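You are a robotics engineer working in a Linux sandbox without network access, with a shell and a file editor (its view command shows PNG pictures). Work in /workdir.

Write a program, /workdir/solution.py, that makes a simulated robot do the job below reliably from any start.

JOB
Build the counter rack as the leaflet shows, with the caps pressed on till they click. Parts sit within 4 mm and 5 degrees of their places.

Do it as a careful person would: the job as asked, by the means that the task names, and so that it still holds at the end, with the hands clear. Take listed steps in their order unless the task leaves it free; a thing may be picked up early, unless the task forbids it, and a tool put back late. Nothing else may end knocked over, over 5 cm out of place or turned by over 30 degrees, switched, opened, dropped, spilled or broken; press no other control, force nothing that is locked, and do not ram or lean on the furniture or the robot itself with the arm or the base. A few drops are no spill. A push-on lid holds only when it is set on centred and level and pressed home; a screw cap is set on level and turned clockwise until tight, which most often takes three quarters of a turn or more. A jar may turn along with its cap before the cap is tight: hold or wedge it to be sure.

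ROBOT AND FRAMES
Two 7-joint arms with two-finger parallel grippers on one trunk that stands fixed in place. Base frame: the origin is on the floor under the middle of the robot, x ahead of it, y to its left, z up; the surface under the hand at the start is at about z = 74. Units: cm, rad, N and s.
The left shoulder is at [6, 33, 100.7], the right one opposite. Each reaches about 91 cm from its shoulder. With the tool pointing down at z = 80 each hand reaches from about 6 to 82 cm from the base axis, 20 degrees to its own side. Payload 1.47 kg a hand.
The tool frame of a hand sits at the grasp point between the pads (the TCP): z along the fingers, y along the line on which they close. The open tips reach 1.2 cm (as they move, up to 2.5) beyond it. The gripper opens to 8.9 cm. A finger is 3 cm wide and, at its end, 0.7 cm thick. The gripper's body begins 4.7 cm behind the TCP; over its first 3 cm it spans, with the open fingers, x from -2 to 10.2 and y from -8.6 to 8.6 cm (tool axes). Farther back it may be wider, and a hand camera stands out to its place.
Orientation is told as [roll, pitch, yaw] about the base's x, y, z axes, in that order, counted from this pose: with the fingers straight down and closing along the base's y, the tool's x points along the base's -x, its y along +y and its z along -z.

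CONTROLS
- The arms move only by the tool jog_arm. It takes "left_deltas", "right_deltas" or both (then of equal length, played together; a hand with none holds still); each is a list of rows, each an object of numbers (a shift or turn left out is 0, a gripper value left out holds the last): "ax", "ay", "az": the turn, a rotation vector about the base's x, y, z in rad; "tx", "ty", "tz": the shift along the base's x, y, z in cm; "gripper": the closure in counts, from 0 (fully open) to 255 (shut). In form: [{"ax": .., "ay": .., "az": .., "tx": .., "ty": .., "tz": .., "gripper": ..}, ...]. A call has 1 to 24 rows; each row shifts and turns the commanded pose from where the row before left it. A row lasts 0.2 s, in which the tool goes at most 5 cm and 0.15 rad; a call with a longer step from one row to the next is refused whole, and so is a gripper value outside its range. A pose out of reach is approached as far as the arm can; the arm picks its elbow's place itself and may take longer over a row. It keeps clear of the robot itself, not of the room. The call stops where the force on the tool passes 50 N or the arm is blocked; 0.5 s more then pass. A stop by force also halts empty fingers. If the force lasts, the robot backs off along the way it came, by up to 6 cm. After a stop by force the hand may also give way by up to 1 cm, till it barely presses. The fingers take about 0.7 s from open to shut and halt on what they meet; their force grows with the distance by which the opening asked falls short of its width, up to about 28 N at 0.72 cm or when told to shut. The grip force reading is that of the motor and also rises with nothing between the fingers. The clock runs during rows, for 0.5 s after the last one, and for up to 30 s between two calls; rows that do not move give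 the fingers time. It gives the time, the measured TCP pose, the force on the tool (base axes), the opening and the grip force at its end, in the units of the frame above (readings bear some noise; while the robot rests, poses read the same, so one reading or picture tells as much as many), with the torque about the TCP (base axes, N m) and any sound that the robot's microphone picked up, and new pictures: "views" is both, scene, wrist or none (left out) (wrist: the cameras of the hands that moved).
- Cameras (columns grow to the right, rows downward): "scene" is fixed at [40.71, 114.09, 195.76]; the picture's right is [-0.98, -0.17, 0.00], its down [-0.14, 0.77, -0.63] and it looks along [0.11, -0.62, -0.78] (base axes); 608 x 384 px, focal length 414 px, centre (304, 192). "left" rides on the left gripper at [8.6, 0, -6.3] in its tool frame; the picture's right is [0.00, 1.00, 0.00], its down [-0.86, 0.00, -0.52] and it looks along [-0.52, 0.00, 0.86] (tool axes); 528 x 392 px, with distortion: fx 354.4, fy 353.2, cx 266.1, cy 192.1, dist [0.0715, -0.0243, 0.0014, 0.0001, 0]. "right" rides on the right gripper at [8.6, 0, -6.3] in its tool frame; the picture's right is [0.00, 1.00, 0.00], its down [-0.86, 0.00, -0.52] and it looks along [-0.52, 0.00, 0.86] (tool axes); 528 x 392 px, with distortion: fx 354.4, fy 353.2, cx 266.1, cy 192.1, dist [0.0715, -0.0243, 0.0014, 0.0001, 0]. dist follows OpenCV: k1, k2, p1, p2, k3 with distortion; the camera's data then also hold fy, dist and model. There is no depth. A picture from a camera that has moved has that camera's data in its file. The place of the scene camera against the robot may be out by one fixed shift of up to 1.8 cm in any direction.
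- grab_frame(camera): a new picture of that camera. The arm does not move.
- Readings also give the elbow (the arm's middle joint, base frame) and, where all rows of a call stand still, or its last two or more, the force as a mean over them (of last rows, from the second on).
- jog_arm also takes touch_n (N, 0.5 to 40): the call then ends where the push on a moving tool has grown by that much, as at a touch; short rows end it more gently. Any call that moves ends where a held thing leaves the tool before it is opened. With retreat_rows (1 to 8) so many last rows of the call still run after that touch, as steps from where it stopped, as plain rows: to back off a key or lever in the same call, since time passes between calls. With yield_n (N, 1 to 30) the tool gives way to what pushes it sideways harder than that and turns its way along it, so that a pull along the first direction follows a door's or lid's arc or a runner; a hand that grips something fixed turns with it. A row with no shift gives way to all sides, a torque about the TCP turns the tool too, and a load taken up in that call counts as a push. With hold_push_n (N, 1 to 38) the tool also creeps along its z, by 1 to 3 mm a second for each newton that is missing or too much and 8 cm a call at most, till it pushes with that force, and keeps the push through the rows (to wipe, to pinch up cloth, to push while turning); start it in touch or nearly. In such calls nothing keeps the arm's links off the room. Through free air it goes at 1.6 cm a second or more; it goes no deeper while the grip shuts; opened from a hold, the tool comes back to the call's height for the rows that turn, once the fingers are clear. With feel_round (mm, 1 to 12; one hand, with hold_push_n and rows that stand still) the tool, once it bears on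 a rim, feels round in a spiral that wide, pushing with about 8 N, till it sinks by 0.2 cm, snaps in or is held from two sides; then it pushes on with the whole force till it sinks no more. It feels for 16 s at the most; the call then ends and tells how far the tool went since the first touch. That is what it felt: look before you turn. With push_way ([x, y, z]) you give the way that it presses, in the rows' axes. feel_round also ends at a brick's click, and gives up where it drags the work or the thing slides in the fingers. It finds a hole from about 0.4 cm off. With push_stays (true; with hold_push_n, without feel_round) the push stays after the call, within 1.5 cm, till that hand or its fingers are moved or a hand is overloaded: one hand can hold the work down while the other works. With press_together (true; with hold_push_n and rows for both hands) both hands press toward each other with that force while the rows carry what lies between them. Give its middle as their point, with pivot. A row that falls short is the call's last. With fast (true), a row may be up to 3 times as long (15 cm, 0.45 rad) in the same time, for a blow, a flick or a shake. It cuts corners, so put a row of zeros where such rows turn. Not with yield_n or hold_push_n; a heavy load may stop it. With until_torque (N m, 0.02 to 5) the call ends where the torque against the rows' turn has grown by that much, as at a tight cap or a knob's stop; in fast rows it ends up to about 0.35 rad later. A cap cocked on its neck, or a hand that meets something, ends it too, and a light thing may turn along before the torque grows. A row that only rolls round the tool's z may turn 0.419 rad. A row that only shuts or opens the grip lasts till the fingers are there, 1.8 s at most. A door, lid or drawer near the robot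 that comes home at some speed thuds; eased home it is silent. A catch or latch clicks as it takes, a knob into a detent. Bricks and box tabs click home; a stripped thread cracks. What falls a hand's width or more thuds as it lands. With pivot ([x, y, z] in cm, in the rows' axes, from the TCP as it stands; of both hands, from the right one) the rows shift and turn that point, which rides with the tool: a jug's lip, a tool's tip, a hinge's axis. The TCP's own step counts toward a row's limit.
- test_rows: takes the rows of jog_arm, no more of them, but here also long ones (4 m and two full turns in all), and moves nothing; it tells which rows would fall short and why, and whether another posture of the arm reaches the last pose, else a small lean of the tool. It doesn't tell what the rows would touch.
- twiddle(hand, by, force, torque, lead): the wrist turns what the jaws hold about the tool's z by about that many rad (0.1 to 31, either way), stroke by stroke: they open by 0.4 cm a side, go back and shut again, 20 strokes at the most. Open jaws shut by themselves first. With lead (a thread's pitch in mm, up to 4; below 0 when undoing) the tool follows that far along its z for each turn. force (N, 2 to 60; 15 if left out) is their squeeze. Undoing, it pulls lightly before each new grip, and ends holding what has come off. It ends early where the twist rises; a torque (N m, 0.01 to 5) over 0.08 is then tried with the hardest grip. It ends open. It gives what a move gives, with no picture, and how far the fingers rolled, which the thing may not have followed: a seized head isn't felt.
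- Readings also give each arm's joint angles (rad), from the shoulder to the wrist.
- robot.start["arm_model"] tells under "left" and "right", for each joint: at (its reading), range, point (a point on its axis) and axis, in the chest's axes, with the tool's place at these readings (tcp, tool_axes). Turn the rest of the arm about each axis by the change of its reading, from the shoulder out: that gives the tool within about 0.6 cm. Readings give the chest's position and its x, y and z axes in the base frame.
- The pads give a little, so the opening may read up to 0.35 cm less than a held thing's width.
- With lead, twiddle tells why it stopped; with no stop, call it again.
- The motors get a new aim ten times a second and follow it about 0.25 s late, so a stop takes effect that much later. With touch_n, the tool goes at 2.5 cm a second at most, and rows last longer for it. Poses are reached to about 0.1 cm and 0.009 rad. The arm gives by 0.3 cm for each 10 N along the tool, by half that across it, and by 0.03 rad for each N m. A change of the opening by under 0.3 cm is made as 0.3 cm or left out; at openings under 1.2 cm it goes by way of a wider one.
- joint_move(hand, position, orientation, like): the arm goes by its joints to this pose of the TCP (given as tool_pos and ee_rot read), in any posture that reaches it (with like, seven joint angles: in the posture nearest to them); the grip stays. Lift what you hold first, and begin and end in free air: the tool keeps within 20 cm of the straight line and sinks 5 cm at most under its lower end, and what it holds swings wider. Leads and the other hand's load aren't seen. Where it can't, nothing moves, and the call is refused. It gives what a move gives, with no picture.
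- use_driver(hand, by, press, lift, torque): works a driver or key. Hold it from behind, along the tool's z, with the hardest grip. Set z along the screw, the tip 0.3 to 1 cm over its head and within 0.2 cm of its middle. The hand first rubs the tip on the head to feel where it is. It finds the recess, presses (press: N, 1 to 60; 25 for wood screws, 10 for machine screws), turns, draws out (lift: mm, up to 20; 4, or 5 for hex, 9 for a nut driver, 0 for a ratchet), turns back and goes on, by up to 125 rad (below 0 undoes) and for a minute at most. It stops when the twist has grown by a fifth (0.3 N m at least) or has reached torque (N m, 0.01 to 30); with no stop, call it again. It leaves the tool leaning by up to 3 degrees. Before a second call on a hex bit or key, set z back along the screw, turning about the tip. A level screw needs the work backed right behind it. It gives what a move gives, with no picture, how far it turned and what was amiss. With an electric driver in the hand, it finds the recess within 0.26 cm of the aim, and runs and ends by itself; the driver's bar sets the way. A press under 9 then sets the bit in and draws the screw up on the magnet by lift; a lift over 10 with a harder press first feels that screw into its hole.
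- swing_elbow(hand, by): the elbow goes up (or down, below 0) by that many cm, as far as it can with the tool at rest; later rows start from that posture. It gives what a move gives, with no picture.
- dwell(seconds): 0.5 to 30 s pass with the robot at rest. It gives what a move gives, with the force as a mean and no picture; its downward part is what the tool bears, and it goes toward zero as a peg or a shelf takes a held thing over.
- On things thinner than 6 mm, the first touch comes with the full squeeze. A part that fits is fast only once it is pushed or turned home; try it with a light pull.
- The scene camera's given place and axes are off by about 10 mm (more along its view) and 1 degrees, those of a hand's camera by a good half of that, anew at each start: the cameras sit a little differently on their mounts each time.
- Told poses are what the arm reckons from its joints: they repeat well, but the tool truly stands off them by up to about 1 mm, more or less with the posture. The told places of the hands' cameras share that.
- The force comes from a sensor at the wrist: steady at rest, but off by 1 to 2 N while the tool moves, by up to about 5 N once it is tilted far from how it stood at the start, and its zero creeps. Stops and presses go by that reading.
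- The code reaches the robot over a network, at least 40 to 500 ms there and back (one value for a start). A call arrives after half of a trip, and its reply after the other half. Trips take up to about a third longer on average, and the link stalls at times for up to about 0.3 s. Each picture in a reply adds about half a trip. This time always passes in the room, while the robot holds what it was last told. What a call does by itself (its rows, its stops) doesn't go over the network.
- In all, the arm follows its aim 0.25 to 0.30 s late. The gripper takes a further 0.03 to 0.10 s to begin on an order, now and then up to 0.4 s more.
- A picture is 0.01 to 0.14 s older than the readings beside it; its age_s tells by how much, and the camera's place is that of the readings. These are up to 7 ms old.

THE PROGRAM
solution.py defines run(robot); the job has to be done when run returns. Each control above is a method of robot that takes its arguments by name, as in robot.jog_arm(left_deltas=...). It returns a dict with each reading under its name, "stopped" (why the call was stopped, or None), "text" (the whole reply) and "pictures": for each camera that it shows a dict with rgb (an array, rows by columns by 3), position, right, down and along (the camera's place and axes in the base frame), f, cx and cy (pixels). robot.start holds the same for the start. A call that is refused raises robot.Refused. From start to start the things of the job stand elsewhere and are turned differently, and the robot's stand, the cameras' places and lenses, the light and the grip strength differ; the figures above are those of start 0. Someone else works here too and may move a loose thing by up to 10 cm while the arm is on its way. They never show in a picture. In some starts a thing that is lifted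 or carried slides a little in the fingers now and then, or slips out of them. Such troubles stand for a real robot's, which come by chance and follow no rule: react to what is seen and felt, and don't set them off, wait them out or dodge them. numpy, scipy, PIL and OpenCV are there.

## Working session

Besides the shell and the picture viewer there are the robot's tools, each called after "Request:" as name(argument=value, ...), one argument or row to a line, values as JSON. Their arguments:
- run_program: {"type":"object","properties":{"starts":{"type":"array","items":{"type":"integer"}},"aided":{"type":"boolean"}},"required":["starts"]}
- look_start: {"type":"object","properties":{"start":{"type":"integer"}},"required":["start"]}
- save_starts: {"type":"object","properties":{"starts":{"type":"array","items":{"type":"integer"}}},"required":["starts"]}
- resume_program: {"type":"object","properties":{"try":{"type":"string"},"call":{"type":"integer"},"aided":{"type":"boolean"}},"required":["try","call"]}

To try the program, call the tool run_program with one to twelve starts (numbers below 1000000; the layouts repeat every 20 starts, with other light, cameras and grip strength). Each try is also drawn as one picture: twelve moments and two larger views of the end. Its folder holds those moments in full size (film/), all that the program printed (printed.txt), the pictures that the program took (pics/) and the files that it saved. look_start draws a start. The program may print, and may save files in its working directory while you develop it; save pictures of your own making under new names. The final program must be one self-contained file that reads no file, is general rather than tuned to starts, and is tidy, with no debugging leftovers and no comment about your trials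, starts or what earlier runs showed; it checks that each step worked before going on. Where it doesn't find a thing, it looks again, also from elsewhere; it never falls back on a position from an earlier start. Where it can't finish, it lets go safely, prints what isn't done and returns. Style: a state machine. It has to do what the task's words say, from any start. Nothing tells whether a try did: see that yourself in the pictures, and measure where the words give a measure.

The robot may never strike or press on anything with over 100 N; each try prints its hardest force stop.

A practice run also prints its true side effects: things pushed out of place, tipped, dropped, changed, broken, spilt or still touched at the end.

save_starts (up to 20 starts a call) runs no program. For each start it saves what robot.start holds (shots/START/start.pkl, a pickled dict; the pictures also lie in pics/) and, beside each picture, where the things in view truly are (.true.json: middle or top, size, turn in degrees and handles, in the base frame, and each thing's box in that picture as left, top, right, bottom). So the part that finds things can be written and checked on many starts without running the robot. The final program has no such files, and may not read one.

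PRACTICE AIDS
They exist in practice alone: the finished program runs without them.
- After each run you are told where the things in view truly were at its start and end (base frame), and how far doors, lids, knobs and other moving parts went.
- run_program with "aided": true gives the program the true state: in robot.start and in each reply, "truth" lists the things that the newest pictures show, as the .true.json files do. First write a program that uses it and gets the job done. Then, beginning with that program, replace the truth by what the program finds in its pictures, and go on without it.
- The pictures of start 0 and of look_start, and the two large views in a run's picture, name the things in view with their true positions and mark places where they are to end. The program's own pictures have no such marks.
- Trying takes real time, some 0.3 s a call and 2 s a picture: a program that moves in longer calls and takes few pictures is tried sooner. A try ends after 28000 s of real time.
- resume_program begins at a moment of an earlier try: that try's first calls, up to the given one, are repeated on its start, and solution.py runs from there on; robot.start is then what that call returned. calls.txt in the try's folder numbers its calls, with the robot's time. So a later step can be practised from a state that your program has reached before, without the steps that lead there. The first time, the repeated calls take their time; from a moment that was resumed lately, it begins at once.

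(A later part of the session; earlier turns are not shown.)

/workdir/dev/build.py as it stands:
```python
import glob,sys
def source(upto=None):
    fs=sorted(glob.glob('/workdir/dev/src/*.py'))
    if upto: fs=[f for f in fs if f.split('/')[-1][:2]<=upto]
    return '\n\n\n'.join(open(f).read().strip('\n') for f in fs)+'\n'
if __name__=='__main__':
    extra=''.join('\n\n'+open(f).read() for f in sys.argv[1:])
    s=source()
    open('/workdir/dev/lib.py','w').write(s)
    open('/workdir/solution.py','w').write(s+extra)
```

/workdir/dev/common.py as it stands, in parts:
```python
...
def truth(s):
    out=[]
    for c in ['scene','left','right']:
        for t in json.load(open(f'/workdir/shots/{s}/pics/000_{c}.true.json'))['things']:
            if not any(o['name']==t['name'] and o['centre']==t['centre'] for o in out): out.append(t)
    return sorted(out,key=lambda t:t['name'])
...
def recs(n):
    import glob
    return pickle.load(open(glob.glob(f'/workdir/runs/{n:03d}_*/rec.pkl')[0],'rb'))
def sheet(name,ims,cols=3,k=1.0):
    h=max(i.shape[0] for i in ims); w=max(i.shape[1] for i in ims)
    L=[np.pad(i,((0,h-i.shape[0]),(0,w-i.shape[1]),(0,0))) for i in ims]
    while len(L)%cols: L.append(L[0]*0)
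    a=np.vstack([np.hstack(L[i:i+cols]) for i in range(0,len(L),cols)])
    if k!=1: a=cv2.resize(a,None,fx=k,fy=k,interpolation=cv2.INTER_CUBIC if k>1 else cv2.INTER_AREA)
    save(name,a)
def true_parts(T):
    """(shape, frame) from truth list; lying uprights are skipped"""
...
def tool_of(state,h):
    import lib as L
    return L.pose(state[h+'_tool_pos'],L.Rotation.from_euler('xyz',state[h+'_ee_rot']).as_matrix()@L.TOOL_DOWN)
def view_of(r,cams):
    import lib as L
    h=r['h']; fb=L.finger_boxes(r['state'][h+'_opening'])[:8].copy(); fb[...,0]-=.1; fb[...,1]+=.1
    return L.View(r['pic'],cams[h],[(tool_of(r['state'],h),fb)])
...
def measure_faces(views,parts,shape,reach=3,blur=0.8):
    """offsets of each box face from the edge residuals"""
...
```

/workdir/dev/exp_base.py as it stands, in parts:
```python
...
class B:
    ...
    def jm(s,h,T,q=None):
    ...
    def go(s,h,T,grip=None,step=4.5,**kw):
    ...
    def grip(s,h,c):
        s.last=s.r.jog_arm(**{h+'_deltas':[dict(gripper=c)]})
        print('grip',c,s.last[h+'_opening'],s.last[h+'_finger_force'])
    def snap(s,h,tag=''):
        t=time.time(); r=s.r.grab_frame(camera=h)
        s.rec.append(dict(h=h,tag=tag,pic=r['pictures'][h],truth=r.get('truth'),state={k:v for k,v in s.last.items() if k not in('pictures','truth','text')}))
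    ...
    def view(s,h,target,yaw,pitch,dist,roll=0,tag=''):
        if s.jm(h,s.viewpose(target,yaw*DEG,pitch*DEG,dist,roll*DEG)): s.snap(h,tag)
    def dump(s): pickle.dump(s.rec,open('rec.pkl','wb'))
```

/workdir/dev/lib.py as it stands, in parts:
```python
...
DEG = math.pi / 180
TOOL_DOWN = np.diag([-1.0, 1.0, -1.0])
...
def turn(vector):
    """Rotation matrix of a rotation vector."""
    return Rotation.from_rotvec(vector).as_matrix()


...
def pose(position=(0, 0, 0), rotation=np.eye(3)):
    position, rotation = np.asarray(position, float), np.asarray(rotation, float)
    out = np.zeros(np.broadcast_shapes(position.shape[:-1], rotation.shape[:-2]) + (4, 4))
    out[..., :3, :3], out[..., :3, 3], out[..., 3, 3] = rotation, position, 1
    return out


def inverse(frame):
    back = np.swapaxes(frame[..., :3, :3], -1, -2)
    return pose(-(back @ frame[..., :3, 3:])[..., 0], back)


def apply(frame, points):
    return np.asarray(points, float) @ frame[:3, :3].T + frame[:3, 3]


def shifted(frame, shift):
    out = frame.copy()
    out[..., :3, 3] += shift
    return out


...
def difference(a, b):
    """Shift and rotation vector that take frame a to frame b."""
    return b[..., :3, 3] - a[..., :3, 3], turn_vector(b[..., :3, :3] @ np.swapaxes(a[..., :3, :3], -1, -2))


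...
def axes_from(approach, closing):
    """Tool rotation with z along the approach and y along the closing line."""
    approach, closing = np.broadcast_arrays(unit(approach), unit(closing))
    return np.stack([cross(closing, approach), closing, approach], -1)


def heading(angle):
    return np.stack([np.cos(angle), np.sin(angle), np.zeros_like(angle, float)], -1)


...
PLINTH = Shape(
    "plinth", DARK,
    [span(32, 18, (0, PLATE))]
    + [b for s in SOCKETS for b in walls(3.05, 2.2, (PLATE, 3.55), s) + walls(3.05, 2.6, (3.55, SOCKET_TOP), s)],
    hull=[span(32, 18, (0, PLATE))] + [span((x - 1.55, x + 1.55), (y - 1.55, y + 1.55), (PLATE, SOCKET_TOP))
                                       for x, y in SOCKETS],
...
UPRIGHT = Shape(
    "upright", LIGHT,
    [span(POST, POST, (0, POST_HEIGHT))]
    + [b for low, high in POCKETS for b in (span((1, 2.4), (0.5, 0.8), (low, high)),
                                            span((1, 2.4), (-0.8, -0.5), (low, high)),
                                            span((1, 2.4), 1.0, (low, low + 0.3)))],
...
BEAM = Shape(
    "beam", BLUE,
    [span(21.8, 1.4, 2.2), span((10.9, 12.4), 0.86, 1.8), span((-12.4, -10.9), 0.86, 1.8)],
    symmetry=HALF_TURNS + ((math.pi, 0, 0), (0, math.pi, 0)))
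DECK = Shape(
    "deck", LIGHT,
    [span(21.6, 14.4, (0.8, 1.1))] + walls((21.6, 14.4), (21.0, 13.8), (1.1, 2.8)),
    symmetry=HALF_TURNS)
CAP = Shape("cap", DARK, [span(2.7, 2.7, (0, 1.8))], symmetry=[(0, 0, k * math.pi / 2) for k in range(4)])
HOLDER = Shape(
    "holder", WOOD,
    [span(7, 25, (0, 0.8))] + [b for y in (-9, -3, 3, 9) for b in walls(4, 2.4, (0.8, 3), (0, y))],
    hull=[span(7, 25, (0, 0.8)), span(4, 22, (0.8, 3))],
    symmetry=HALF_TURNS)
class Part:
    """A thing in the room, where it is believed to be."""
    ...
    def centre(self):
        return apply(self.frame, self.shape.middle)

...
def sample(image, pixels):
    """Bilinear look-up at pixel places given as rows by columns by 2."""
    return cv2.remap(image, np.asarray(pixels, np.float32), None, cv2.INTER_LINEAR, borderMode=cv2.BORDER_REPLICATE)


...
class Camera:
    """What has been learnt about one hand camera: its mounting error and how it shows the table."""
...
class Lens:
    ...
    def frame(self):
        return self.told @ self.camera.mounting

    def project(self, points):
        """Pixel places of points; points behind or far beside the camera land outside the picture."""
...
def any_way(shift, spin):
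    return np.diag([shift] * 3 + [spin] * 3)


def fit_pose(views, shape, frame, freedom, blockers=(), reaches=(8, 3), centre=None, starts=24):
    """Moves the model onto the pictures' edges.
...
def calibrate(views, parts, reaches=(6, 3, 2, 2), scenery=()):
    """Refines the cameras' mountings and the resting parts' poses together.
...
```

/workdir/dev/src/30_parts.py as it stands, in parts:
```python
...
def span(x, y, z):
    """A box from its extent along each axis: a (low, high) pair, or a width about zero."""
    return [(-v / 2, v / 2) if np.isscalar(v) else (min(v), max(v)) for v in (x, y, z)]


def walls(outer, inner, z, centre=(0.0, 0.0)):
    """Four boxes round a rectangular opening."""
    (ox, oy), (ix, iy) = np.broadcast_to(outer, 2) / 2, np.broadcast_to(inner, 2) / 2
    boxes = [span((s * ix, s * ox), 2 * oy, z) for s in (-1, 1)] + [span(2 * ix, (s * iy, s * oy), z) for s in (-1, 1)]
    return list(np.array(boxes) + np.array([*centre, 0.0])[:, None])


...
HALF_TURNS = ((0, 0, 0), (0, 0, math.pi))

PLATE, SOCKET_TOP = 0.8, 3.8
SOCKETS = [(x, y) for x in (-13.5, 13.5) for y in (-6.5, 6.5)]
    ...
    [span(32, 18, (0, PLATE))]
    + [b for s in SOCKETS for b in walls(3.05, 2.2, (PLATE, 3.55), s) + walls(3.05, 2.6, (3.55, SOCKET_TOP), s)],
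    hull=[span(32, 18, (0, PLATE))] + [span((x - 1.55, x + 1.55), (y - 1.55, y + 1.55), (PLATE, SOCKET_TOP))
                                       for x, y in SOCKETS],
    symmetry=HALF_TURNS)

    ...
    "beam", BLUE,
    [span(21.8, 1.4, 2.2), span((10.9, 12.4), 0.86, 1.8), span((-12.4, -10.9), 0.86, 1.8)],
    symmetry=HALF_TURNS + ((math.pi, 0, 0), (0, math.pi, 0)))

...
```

View /workdir/tmp/a.png

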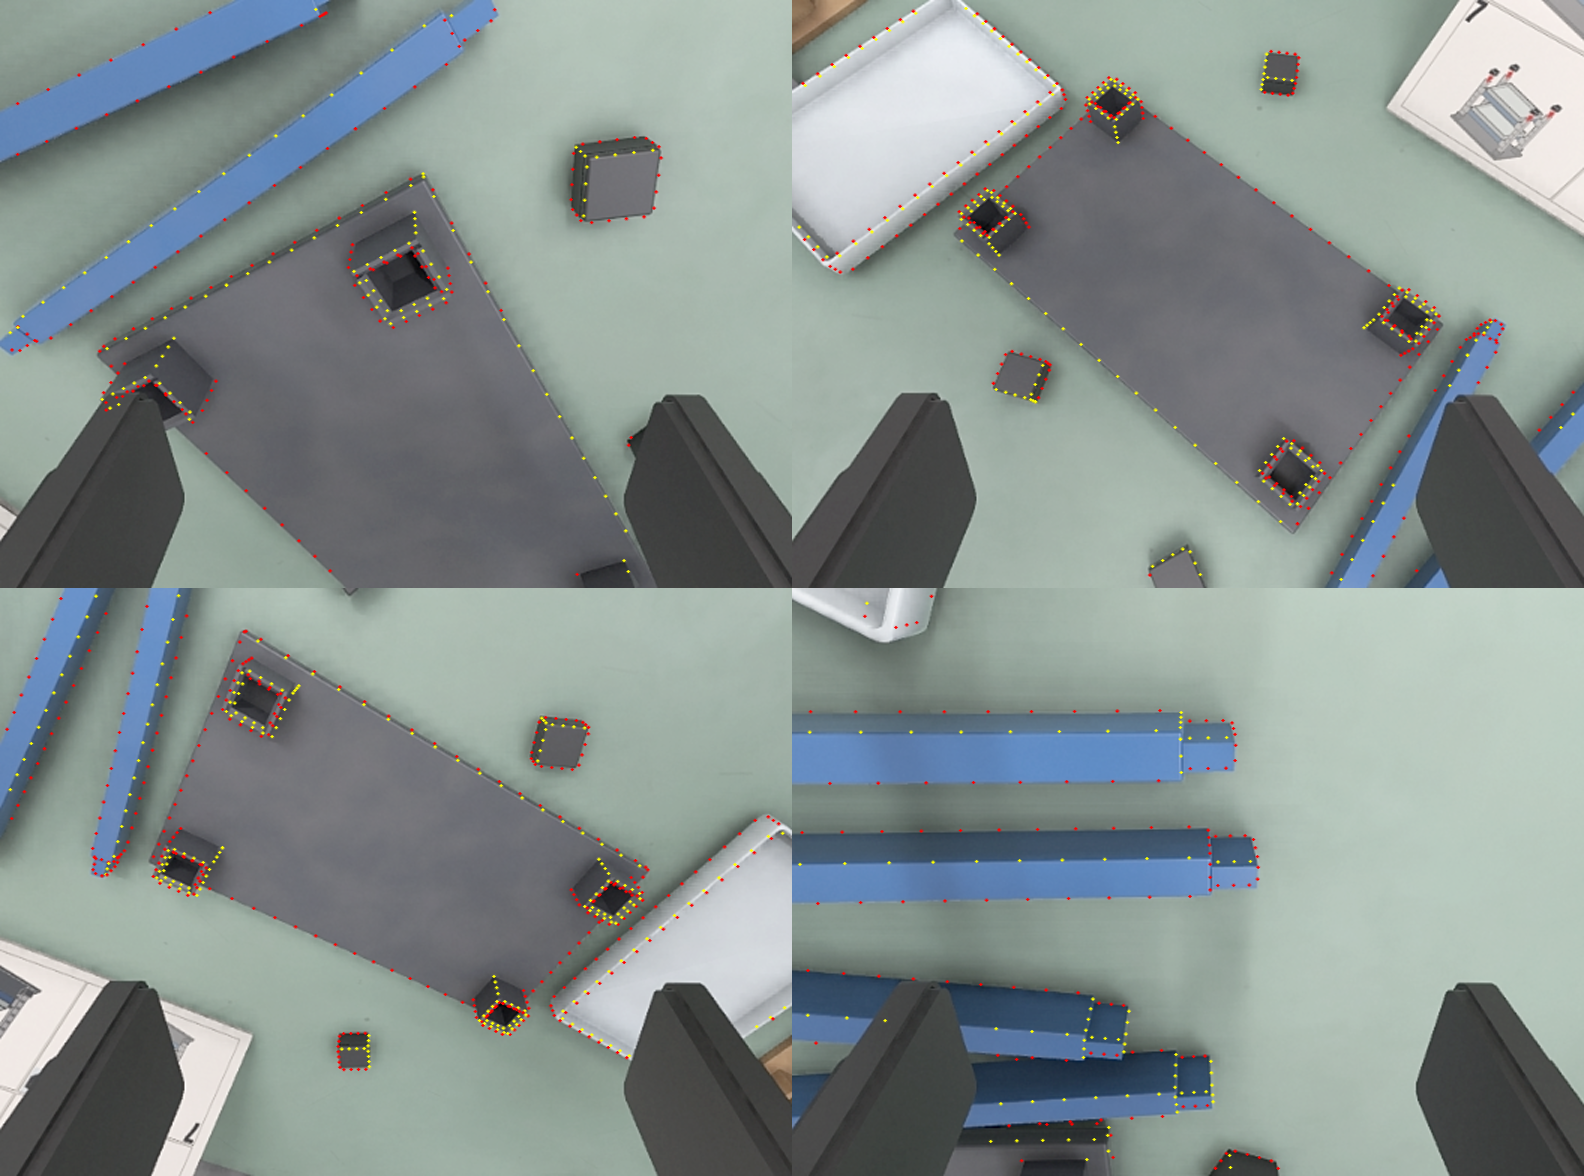

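```bash
cd /workdir; python3 - <<'E'
import re
p='dev/src/30_parts.py'; s=open(p).read()
s=s.replace("PLATE, SOCKET_TOP = 0.8, 3.8","PLATE, SOCKET_TOP = 1.2, 3.8")
s=s.replace("walls(3.05, 2.2, (PLATE, 3.55), s) + walls(3.05, 2.6, (3.55, SOCKET_TOP), s)","walls(2.9, 2.1, (PLATE, 3.55), s) + walls(2.9, 2.5, (3.55, SOCKET_TOP), s)")
s=s.replace("x - 1.55, x + 1.55), (y - 1.55, y + 1.55","x - 1.45, x + 1.45), (y - 1.45, y + 1.45")
s=s.replace("[span(21.8, 1.4, 2.2), span((10.9, 12.4), 0.86, 1.8), span((-12.4, -10.9), 0.86, 1.8)]","[span(21.9, 1.4, 2.2), span((10.95, 12.4), 0.8, (-0.9, 1.1)), span((-12.4, -10.95), 0.8, (-0.9, 1.1))]")
s=s.replace("symmetry=HALF_TURNS + ((math.pi, 0, 0), (0, math.pi, 0)))","symmetry=HALF_TURNS)")
open(p,'w').write(s)
E
cat > tmp/e.py <<'E'
def D(p,yaw): return pose(p,turn(Z*yaw*DEG)@TOOL_DOWN)
def weigh(b,h,tag):
    b.last=b.r.dwell(seconds=0.6); print('WEIGH',tag,b.last[h+'_contact_force'],b.last[h+'_torque'],b.last[h+'_opening'])
def run(robot):
    b=B(robot)
    b.jm('right',D([35,-45,110],0))
    for yaw,pitch,dist,roll in [(-30,70,40,0),(-70,70,35,0),(-40,60,38,180),(-130,70,38,180)]:
        b.view('left',[66,2,75],yaw,pitch,dist,roll,'plinth')
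    b.jm('left',D([45,48,108],90))
    U=[52.1,39.9,91]
    for yaw,pitch,dist,roll in [(-90,85,18,180),(-90,50,19,180),(-50,45,19,180),(0,45,19,180)]:
        b.view('left',U,yaw,pitch,dist,roll,'upright')
    b.view('left',[52.1,39.9,86],-30,40,30,180,'upright')
    b.jm('left',D([52.1,39.2,102],90))
    weigh(b,'left','empty')
    b.go('left',D([52.1,39.2,94.7],90)); b.snap('left','pre'); b.grip('left',255)
    b.go('left',D([52.1,39.2,103],90)); weigh(b,'left','upright'); b.snap('left','held')
    b.go('left',D([45,30,120],90))
    b.jm('left',D([59.5,3.5,102],-90)); b.snap('left','held')
    b.go('left',D([59.5,3.5,99.2],-90)); b.snap('left','held')
    b.go('left',D([59.5,3.5,97.2],-90),step=0.2,touch_n=4); print(b.last['text'])
    b.go('left',D([59.5,3.5,94.5],-90),step=0.2,touch_n=6); print(b.last['text'])
    T=b.T('left')
    b.go('left',shifted(T,[0,0.8,0]),step=0.1); b.go('left',shifted(T,[0,-0.8,0]),step=0.1);b.go('left',T,step=0.2)
    b.grip('left',120)
    b.go('left',D([59.5,3.5,108],-90))
    # push the plinth gently
    b.grip('left',255)
    b.go('left',D([54,-1,108],0)); b.go('left',D([54,-1,76.8],0)); b.go('left',D([56.3,-1,76.8],0),step=0.2,touch_n=15); b.go('left',D([52,-1,76.8],0))
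    b.go('left',D([45,5,110],0),grip=0)
    b.jm('left',D([40,25,115],0))
    # deck
    c=np.array([61.4,-60.5,0]); e=heading(-118*DEG+math.pi/2)
    p=c-7.05*e*np.sign(e[0]); yaw=-118+180
    b.jm('right',D(p+Z*88,yaw)); b.snap('right','deck'); b.grip('right',170); weigh(b,'right','empty')
    b.go('right',D(p+Z*78,yaw)); b.snap('right','deck'); b.grip('right',255)
    b.go('right',D(p+Z*88,yaw)); weigh(b,'right','deck'); b.snap('right','held')
    b.go('right',D([45,-40,105],yaw))
    b.jm('right',pose([45,-12,112],axes_from(Y,Z)))
    weigh(b,'right','deck'); b.snap('right','held')
    b.jm('left',D([40,30,120],0))
    for yaw,pitch in [(-90,10),(-70,40)]: b.view('left',[45,-9,112],yaw,pitch,33,0,'under')
    b.snap('scene')
    b.dump()
E
python3 dev/build.py dev/exp_base.py tmp/e.py
```

```text
(no output)
```

Request:
run_program(
  starts=[7],
  aided=true,
)

```text
start 7: the program ran to its end; ended at 122 s after 64 calls; force stops 0; side effects: deck is still touched; picture: runs/005_start7/film.png
truly, at the start (base frame, cm): rack upright middle [71.9, 44.2, 84.7], turned 122.0 degrees; rack beam middle [64.6, -29.4, 75.1], turned 4.0 degrees; rack upright middle [52.1, 39.9, 84.7], turned 90.0 degrees; rack beam middle [68.0, -34.9, 75.1], turned -8.0 degrees; rack upright middle [57.0, 27.4, 84.7], turned 96.0 degrees; rack beam middle [63.5, -40.9, 75.1], turned 1.0 degrees; rack upright middle [92.5, 29.2, 84.7], turned 138.0 degrees; rack beam middle [64.3, -44.7, 75.1], turned 1.0 degrees; rack deck middle [60.9, 15.8, 75.4], turned -4.0 degrees; rack deck middle [61.4, -60.5, 75.4], turned -118.0 degrees; upright cap middle [85.2, -3.7, 74.9], turned 122.0 degrees; upright cap middle [52.9, -5.8, 74.9], turned 24.0 degrees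; upright cap middle [35.8, -17.1, 74.9], turned 37.0 degrees; upright cap middle [50.5, -22.1, 74.9], turned 157.0 degrees; upright holder middle [65.5, 33.0, 75.5], turned -90.0 degrees; rack plinth middle [66.0, -10.0, 75.9], turned -90.0 degrees
truly, at the end (base frame, cm): rack upright middle [71.9, 44.2, 84.7], turned 122.0 degrees; rack beam middle [64.6, -29.4, 75.1], turned 4.0 degrees; rack upright middle [59.5, 2.8, 85.9], turned -90.0 degrees; rack beam middle [68.0, -34.9, 75.1], turned -8.0 degrees; rack beam middle [63.5, -40.9, 75.1], turned 1.0 degrees; rack upright middle [92.5, 29.2, 84.7], turned 138.0 degrees; rack beam middle [64.3, -44.7, 75.1], turned 1.0 degrees; rack deck middle [60.9, 15.8, 75.4], turned -4.0 degrees; rack deck middle [45.0, -9.4, 104.9], turned 180.0 degrees; upright cap middle [85.2, -3.7, 74.9], turned 122.0 degrees; upright cap middle [52.9, -5.8, 74.9], turned 24.0 degrees; upright cap middle [35.8, -17.1, 74.9], turned 37.0 degrees; upright cap middle [50.5, -22.1, 74.9], turned 157.0 degrees; rack plinth middle [66.0, -10.0, 75.9], turned -90.0 degrees
.    -0.     0.001] None
grip 120 4.72 0.1
go left [ 59.5   3.5 108. ] err [ 0.09  0.07 -0.16] 0.003 F [0.3, -0.1, 0.2] [0.01, 0.04, 0.0] q-pred [ 0.006  0.002 -0.01  -0.003  0.005  0.001 -0.002] None
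grip 255 0.0 22.8
go left [ 54.  -1. 108.] err [ 0.31  0.2  -0.09] 0.15 F [-0.2, -0.3, -0.1] [0.03, -0.03, 0.0] q-pred [ 0.564  0.829 -2.089 -0.097  1.542  0.637 -0.535] None
go left [54.  -1.  76.8] err [0.02 0.04 1.19] 0.013 F [0.1, 0.1, 0.0] [0.0, 0.02, 0.0] q-pred [ 0.043 -0.224  0.208 -0.007 -0.222 -0.212 -0.026] None
go left [56.3 -1.  76.8] err [-0.8   0.06  0.42] 0.013 F [-1.2, -0.2, 0.1] [0.0, 0.01, 0.01] q-pred [ 0.002 -0.065  0.062 -0.001 -0.065 -0.06  -0.   ] None
go left [52.  -1.  76.8] err [ 0.1   0.17 -0.01] 0.009 F [0.2, 1.1, 0.2] [-0.12, 0.04, 0.0] q-pred [-0.001 -0.015  0.012 -0.002 -0.014 -0.014  0.   ] None
go left [ 45.   5. 110.] err [-0.15 -0.19  0.03] 0.006 F [-0.1, -0.5, 0.0] [0.06, -0.01, 0.0] q-pred [-0.009  0.014 -0.01  -0.003  0.013  0.014 -0.005] None
jm left [ 40.  25. 115.] err [0.01 0.02 0.03] 0.008 dq [-0.011  0.012 -0.007  0.001  0.012  0.008 -0.008] dt 1.5 real 1.6 None
jm right [ 55.175 -57.19   88.   ] err [0.075 0.07  0.04 ] 0.005 dq [-0.    -0.004  0.003 -0.002 -0.001  0.001  0.003] dt 6.3 real 7.1 None
grip 170 2.95 0.1
WEIGH empty [0.5, 0.4, 0.1] [-0.06, 0.08, 0.01] 2.95
go right [ 55.175 -57.19   78.   ] err [-0.055  0.02  -0.02 ] 0.007 F [0.2, 0.1, 0.2] [-0.02, 0.04, 0.01] q-pred [-0.006 -0.005  0.008  0.001 -0.007  0.004  0.006] None
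grip 255 0.28 25.9
go right [ 55.175 -57.19   88.   ] err [ 0.015 -0.05  -0.11 ] 0.009 F [-0.1, 0.0, -2.4] [0.08, 0.14, 0.01] q-pred [-0.007 -0.005  0.01   0.001 -0.008  0.003  0.006] None
WEIGH deck [0.1, 0.3, -2.4] [0.04, 0.16, 0.01] 0.33
go right [ 45. -40. 105.] err [-0.05  0.06  0.04] 0.005 F [0.1, 0.3, -2.1] [0.04, 0.17, 0.01] q-pred [-0.026  0.016  0.015  0.002  0.016 -0.008 -0.015] None
jm right [ 45. -12. 112.] err [-0.02  0.06 -0.04] 0.005 dq [-0.024  0.015  0.018 -0.001  0.005  0.014 -0.006] dt 2.9 real 6.4 None
WEIGH deck [4.3, 3.4, -3.0] [0.02, -0.04, 0.66] 0.28
jm left [ 40.  30. 120.] err [0.04 0.02 0.04] 0.004 dq [ 0.007 -0.008  0.002 -0.003 -0.007 -0.005  0.01 ] dt 1.5 real 2.3 None
refused it found no way there; nothing moved [ 1.681  0.789 -2.36   1.663  0.588  2.021  2.578] [ 1.84  -0.111 -2.007  2.401  1.623  1.881 -2.4  ]
jm left [ 38.031  10.146 123.746] err [-0.021  0.044  0.014] 0.003 dq [-1.568 -1.945  2.362  0.021 -0.639 -1.138  0.092] dt 6.2 real 11.7 None
```

```bash
cd /workdir; cat runs/005*/printed.txt | grep -v '^\(left_\|right_\|chest\)' | sed 's/dq \[[^]]*\]//' | cut -c1-230 | head -60
```

```text
jm right [ 35. -45. 110.] err [0.04 0.07 0.  ] 0.005  dt 2.1 real 1.9 None
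jm left [ 53.732   9.083 101.938] err [-0.022 -0.033  0.022] 0.004  dt 3.8 real 3.9 None
jm left [61.74  13.705 97.239] err [-0.04   0.005 -0.039] 0.006  dt 3.4 real 3.2 None
jm left [ 57.934   8.768 101.435] err [ 0.076  0.002 -0.005] 0.004  dt 6.5 real 6.1 None
no ik [ 69.715   6.427 102.862]
jm left [ 45.  48. 108.] err [ 0.02 -0.02  0.  ] 0.003  dt 6.6 real 6.8 None
jm left [52.1   36.528 99.485] err [ 0.02  -0.038  0.035] 0.003  dt 5.1 real 5.9 None
jm left [ 52.1    42.647 100.651] err [-0.04   0.013  0.019] 0.005  dt 2.0 real 2.0 None
jm left [ 49.8    42.641 100.374] err [-0.05  -0.011 -0.014] 0.006  dt 2.1 real 1.9 None
jm left [ 48.522  39.9   100.374] err [ 0.018 -0.05  -0.004] 0.004  dt 2.5 real 2.5 None
jm left [ 41.008  46.304 102.098] err [ 0.022 -0.014  0.002] 0.004  dt 2.2 real 2.3 None
jm left [ 52.1  39.2 102. ] err [ 0.01  0.   -0.05] 0.003  dt 5.4 real 5.9 None
WEIGH empty [0.2, 0.0, 0.1] [0.0, 0.03, 0.01] 8.88
go left [52.1 39.2 94.7] err [-0.03 -0.01  0.13] 0.002 F [0.3, 0.2, 0.7] [-0.02, 0.04, 0.0] q-pred [ 0.003  0.002 -0.002 -0.002  0.     0.001  0.001] None
grip 255 2.0 28.2
go left [ 52.1  39.2 103. ] err [ 0.01 -0.02 -0.06] 0.004 F [0.3, -0.1, -1.3] [0.01, 0.05, 0.0] q-pred [ 0.002 -0.    -0.003 -0.001 -0.001  0.001 -0.   ] None
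WEIGH upright [0.2, 0.1, -1.2] [-0.01, 0.04, 0.0] 2.0
go left [ 45.  30. 120.] err [ 0.04  0.03 -0.05] 0.004 F [0.1, 0.2, -1.4] [-0.01, 0.01, 0.01] q-pred [-0.09  -0.003  0.075  0.001  0.016  0.001 -0.015] None
jm left [ 59.5   3.5 102. ] err [ 0.03 -0.02 -0.03] 0.004  dt 5.0 real 9.9 None
go left [59.5  3.5 99.2] err [-0.05  0.06 -0.02] 0.005 F [0.4, -0.4, -2.0] [0.06, 0.06, 0.01] q-pred [ 0.003  0.001 -0.002 -0.002  0.001 -0.    -0.001] None
go left [59.5  3.5 97.2] err [-0.01 -0.09 -0.01] 0.004 F [0.4, -0.1, -1.0] [0.01, 0.06, 0.01] q-pred [ 0.001 -0.    -0.002  0.001  0.001  0.    -0.001] None
t: 60.3
left joints allow a turn about the tool's z of: [5.585, -1.047]
go left [59.5  3.5 94.5] err [-0.01 -0.06  1.49] 0.004 F [0.0, 0.1, 0.0] [0.05, 0.09, 0.0] q-pred [ 0.001 -0.    -0.002  0.     0.    -0.001 -0.001] stopped in row 11 (left hand): the force on the tool changed by as much as was as
t: 63.1
left joints allow a turn about the tool's z of: [5.585, -1.047]
stopped in row 11 (left hand): the force on the tool changed by as much as was asked; the commanded pose now lies on the row's line, as far along as the tool got
go left [59.49  4.24 95.99] err [-0.03 -0.06  0.01] 0.012 F [0.4, -3.1, -0.5] [-0.32, 0.02, 0.04] q-pred [ 0.001  0.001 -0.001 -0.002 -0.     0.002 -0.   ] None
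go left [59.49  2.64 95.99] err [ 0.    0.12 -0.01] 0.023 F [0.0, 2.2, 0.4] [0.33, 0.04, 0.02] q-pred [ 0.002  0.001 -0.002 -0.002  0.003  0.002 -0.001] None
go left [59.49  3.44 95.99] err [-0.08 -0.1   0.  ] 0.014 F [0.3, 0.2, -0.1] [0.02, 0.0, 0.0] q-pred [ 0.     0.    -0.002 -0.     0.    -0.     0.001] None
grip 120 4.72 0.1
go left [ 59.5   3.5 108. ] err [ 0.09  0.07 -0.16] 0.003 F [0.3, -0.1, 0.2] [0.01, 0.04, 0.0] q-pred [ 0.006  0.002 -0.01  -0.003  0.005  0.001 -0.002] None
grip 255 0.0 22.8
go left [ 54.  -1. 108.] err [ 0.31  0.2  -0.09] 0.15 F [-0.2, -0.3, -0.1] [0.03, -0.03, 0.0] q-pred [ 0.564  0.829 -2.089 -0.097  1.542  0.637 -0.535] None
go left [54.  -1.  76.8] err [0.02 0.04 1.19] 0.013 F [0.1, 0.1, 0.0] [0.0, 0.02, 0.0] q-pred [ 0.043 -0.224  0.208 -0.007 -0.222 -0.212 -0.026] None
go left [56.3 -1.  76.8] err [-0.8   0.06  0.42] 0.013 F [-1.2, -0.2, 0.1] [0.0, 0.01, 0.01] q-pred [ 0.002 -0.065  0.062 -0.001 -0.065 -0.06  -0.   ] None
go left [52.  -1.  76.8] err [ 0.1   0.17 -0.01] 0.009 F [0.2, 1.1, 0.2] [-0.12, 0.04, 0.0] q-pred [-0.001 -0.015  0.012 -0.002 -0.014 -0.014  0.   ] None
go left [ 45.   5. 110.] err [-0.15 -0.19  0.03] 0.006 F [-0.1, -0.5, 0.0] [0.06, -0.01, 0.0] q-pred [-0.009  0.014 -0.01  -0.003  0.013  0.014 -0.005] None
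jm left [ 40.  25. 115.] err [0.01 0.02 0.03] 0.008  dt 1.5 real 1.6 None
jm right [ 55.175 -57.19   88.   ] err [0.075 0.07  0.04 ] 0.005  dt 6.3 real 7.1 None
grip 170 2.95 0.1
WEIGH empty [0.5, 0.4, 0.1] [-0.06, 0.08, 0.01] 2.95
go right [ 55.175 -57.19   78.   ] err [-0.055  0.02  -0.02 ] 0.007 F [0.2, 0.1, 0.2] [-0.02, 0.04, 0.01] q-pred [-0.006 -0.005  0.008  0.001 -0.007  0.004  0.006] None
grip 255 0.28 25.9
go right [ 55.175 -57.19   88.   ] err [ 0.015 -0.05  -0.11 ] 0.009 F [-0.1, 0.0, -2.4] [0.08, 0.14, 0.01] q-pred [-0.007 -0.005  0.01   0.001 -0.008  0.003  0.006] None
WEIGH deck [0.1, 0.3, -2.4] [0.04, 0.16, 0.01] 0.33
go right [ 45. -40. 105.] err [-0.05  0.06  0.04] 0.005 F [0.1, 0.3, -2.1] [0.04, 0.17, 0.01] q-pred [-0.026  0.016  0.015  0.002  0.016 -0.008 -0.015] None
jm right [ 45. -12. 112.] err [-0.02  0.06 -0.04] 0.005  dt 2.9 real 6.4 None
WEIGH deck [4.3, 3.4, -3.0] [0.02, -0.04, 0.66] 0.28
jm left [ 40.  30. 120.] err [0.04 0.02 0.04] 0.004  dt 1.5 real 2.3 None
refused it found no way there; nothing moved [ 1.681  0.789 -2.36   1.663  0.588  2.021  2.578] [ 1.84  -0.111 -2.007  2.401  1.623  1.881 -2.4  ]
jm left [ 38.031  10.146 123.746] err [-0.021  0.044  0.014] 0.003  dt 6.2 real 11.7 None
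```

```bash
cd /workdir; cat > tmp/t5.py <<'E'
import sys,time; sys.path.insert(0,'/workdir/dev')
from common import *; from lib import *
np.set_printoptions(precision=3,suppress=True,linewidth=200)
R=recs(5); print([(i,r['tag'],r['h']) for i,r in enumerate(R)])
c=lambda i,w=65:cv2.resize(R[i]['pic']['rgb'][192-w:192+w,266-w:266+w][::-1,::-1],(528,528),interpolation=cv2.INTER_CUBIC)
f=lambda i:R[i]['pic']['rgb']
sheet('a',[c(3),c(4),c(5)],3)
sheet('b',[f(i) for i in (8,9,11,14,15,16)],3)
E
python3 tmp/t5.py
```

```text
[(0, 'plinth', 'left'), (1, 'plinth', 'left'), (2, 'plinth', 'left'), (3, 'upright', 'left'), (4, 'upright', 'left'), (5, 'upright', 'left'), (6, 'upright', 'left'), (7, 'upright', 'left'), (8, 'pre', 'left'), (9, 'held', 'left'), (10, 'held', 'left'), (11, 'held', 'left'), (12, 'deck', 'right'), (13, 'deck', 'right'), (14, 'held', 'right'), (15, 'held', 'right'), (16, 'under', 'left'), (17, '', 'scene')]
```

View /workdir/tmp/a.png

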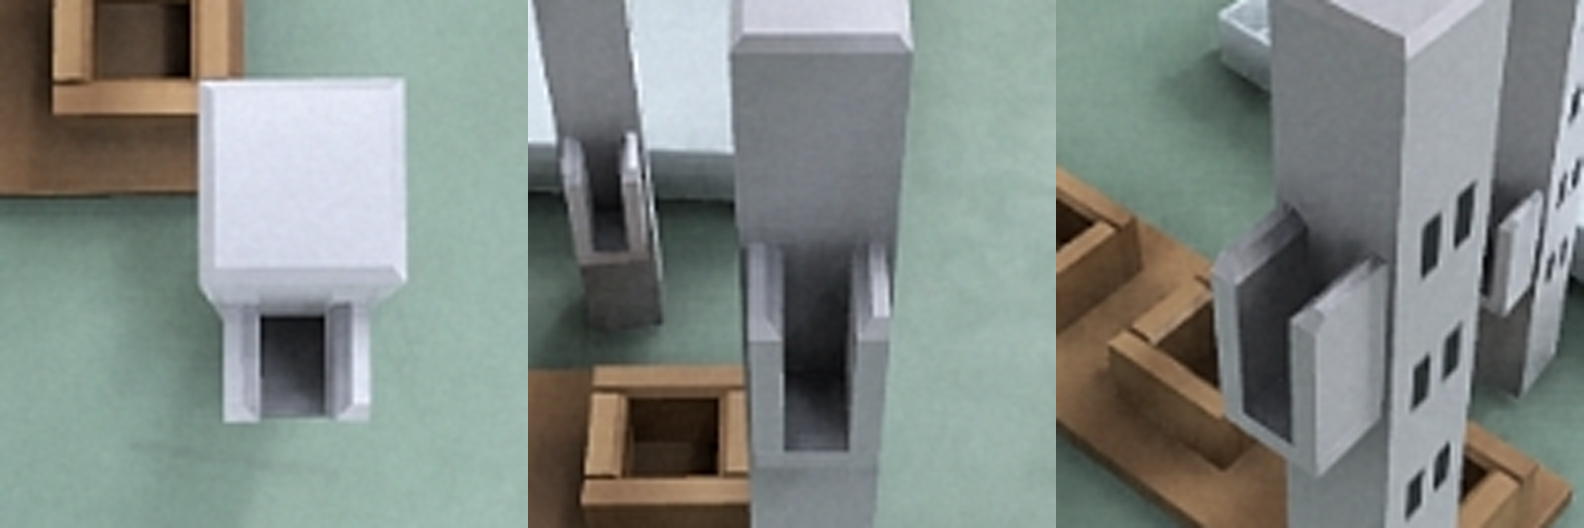

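View /workdir/tmp/b.png

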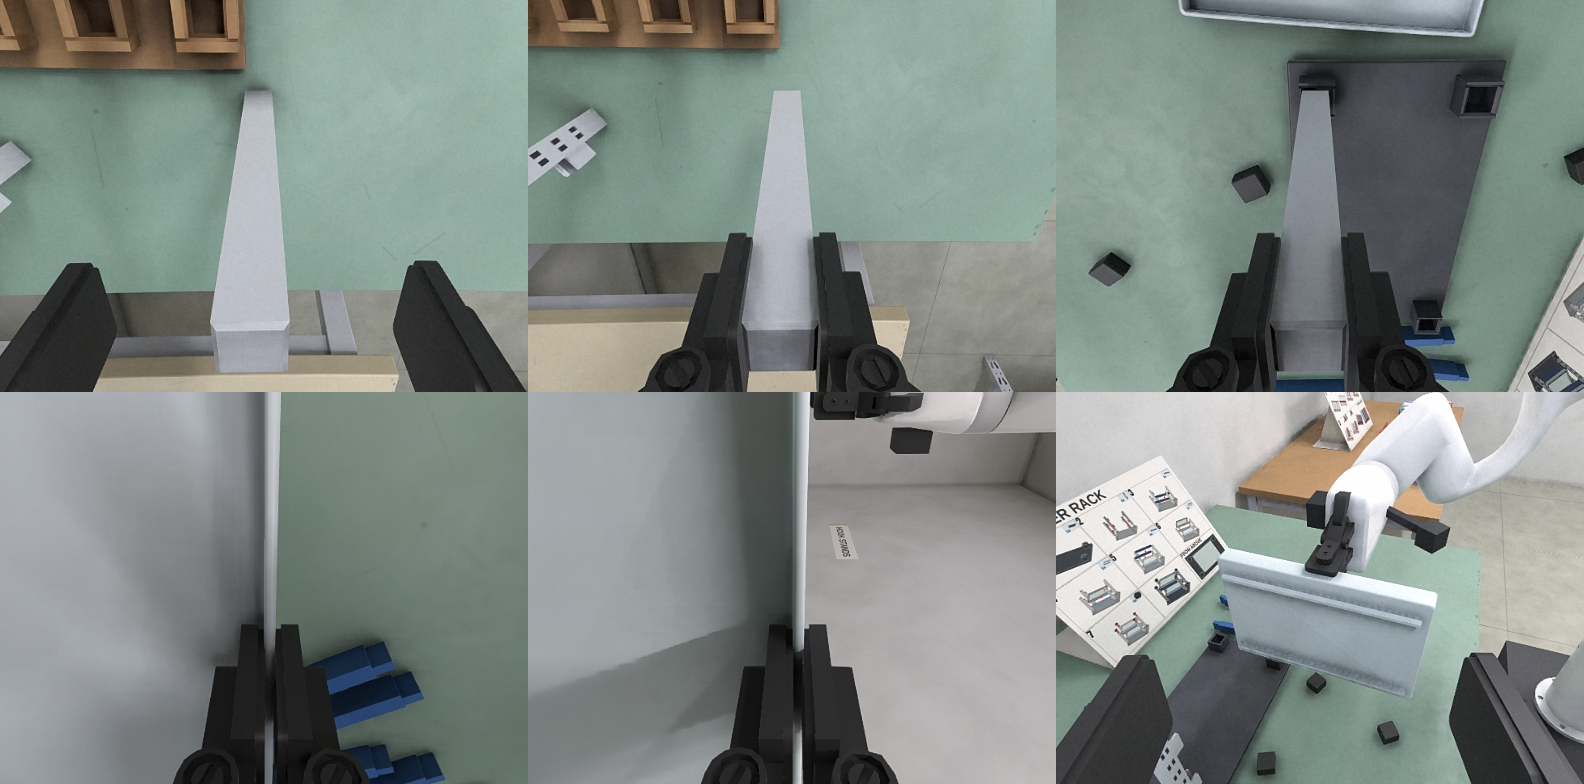

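```bash
cd /workdir; python3 dev/build.py; cat > tmp/t5.py <<'E'
import sys,time; sys.path.insert(0,'/workdir/dev')
from common import *; from lib import *
np.set_printoptions(precision=3,suppress=True,linewidth=200)
R=recs(5); cams={'left':Camera(),'right':Camera()}
V=[view_of(r,cams) for r in R[:9]]
parts=[Part(*p) for p in true_parts(truth(7))]
use=[p for p in parts if p.shape in (PLINTH,CAP,BEAM,UPRIGHT) and p.centre[1]>-32]
c0=[p.frame.copy() for p in use]
w,s=calibrate(V,use,(16,10,6,3,2,2),[p for p in parts if p not in use])
print(np.concatenate(difference(pose(),cams['left'].mounting)),s)
for p,c in zip(use,c0): print(p.shape.name,p.centre,np.concatenate(difference(c,p.frame))[[0,1,5]])
for sh in [UPRIGHT,DECK,HOLDER]:
    b,s=measure_faces(V,parts,sh,6)
    print(sh.name)
    for x,y in zip(b,s):
        if y.min()<0.03: print(' ',x.ravel(),y.ravel())
def rect(v,F,o,a,b,ra,rb,k=40,step=1):
    u,w=np.meshgrid(np.arange(ra[0]*k,ra[1]*k)/k,np.arange(rb[0]*k,rb[1]*k)/k)
    im=sample(v.rgb,v.project(apply(F,np.array(o)+u[...,None]*a+w[...,None]*b))).clip(0,255).astype(np.uint8)
    for t in range(int(np.ceil(ra[0])),int(np.ceil(ra[1])),step):
        x=int((t-ra[0])*k); im[::4,x]=(255,0,0); cv2.putText(im,str(t),(x+1,10),0,.35,(255,0,0))
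    for t in range(int(np.ceil(rb[0])),int(np.ceil(rb[1])),step):
        y=int((t-rb[0])*k); im[y,::4]=(255,0,0); cv2.putText(im,str(t),(0,y-2),0,.35,(255,0,0))
    return im
U=[p for p in use if p.shape is UPRIGHT and abs(p.centre[0]-52)<1][0]
A=[rect(V[7],U.frame,(0,1,0),Z,X,(-1,23),(-2,3),60),rect(V[6],U.frame,(0,1,0),Z,X,(-1,23),(-2,3),60),rect(V[4],U.frame,(2.4,0,0),Z,Y,(-1,23),(-1.5,1.5),60)]
sheet('a',A,1)
v=view_of(R[16],cams); T=tool_of(R[16]['state'],'right')
F=T@inverse(tool_of(R[13]['state'],'right'))@[p for p in parts if p.shape is DECK and p.centre[1]<0][0].frame
f=fit_pose([v],DECK,F,any_way(.4,.04),reaches=(10,5,2)); print(f.support,difference(F,f.frame))
sheet('b',[rect(v,f.frame,(0,0,z),X,Y,(-12,12),(-9,9),30) for z in (0,.8)],2)
pickle.dump({h:c.mounting for h,c in cams.items()},open('tmp/cam7.pkl','wb'))
E
python3 tmp/t5.py
```

```text
[ 0.35   0.31  -0.329 -0.001  0.002  0.008] [[0.026 0.023 0.025 0.001 0.001 0.001]]
beam [ 64.639 -29.649  75.1  ] [ 0.039 -0.249  0.003]
plinth [ 65.994 -10.158  75.9  ] [-0.006 -0.158 -0.001]
upright [72.11  44.164 84.7  ] [ 0.206 -0.039 -0.007]
upright [52.131 39.797 84.7  ] [ 0.027 -0.103 -0.007]
upright [57.045 27.16  84.7  ] [ 0.03  -0.241 -0.021]
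upright [92.835 29.006 84.7  ] [ 0.338 -0.191  0.005]
cap [85.176 -3.786 74.9  ] [-0.024 -0.086  0.009]
cap [52.807 -5.932 74.9  ] [-0.093 -0.132  0.004]
cap [ 35.732 -17.24   74.9  ] [-0.068 -0.14   0.011]
cap [ 50.433 -22.257  74.9  ] [-0.067 -0.157 -0.   ]
upright
  [-1.008  1.013 -0.997  1.017  0.028 21.466] [0.008 0.006 0.006 0.005 0.024 0.007]
  [1.    2.45  0.538 0.892 4.55  7.533] [0.316 0.015 0.016 0.014 0.037 0.028]
  [ 1.     2.374 -0.841 -0.575  4.5    7.633] [0.316 0.018 0.017 0.021 0.316 0.032]
  [ 1.     2.452  0.52   0.892 15.155 18.156] [0.316 0.013 0.013 0.011 0.023 0.017]
  [ 1.     2.46  -0.824 -0.711 15.    18.205] [0.316 0.017 0.013 0.017 0.316 0.02 ]
deck
  [-10.776 -10.541  -7.035   6.872   1.1     3.079] [0.022 0.022 0.138 0.088 0.316 0.045]
  [10.641 10.913 -7.2    6.886  1.1    2.989] [0.029 0.029 0.316 0.057 0.316 0.045]
  [-10.5    10.5    -7.044  -6.979   1.1     3.203] [0.316 0.316 0.016 0.015 0.316 0.023]
  [-10.5    10.5     6.953   6.955   1.1     3.084] [0.316 0.316 0.017 0.017 0.316 0.021]
holder
  [ -3.311   3.678 -12.32   12.677  -0.07    0.605] [0.012 0.02  0.019 0.092 0.039 0.032]
  [ -1.884  -1.13  -11.176  -6.948   0.8     3.094] [0.018 0.024 0.028 0.035 0.316 0.047]
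  [ -1.2     1.2   -11.308 -10.025   0.8     2.595] [0.316 0.316 0.027 0.038 0.316 0.071]
  [-1.776 -0.996 -5.274 -1.25   0.8    2.817] [0.015 0.022 0.026 0.034 0.316 0.038]
  [-1.824 -1.103  1.509  5.451  0.8    2.941] [0.019 0.03  0.037 0.044 0.316 0.044]
0.6917886625624655 (array([ 0.099, -0.721, -0.061]), array([-0.006, -0.004,  0.003]))
```

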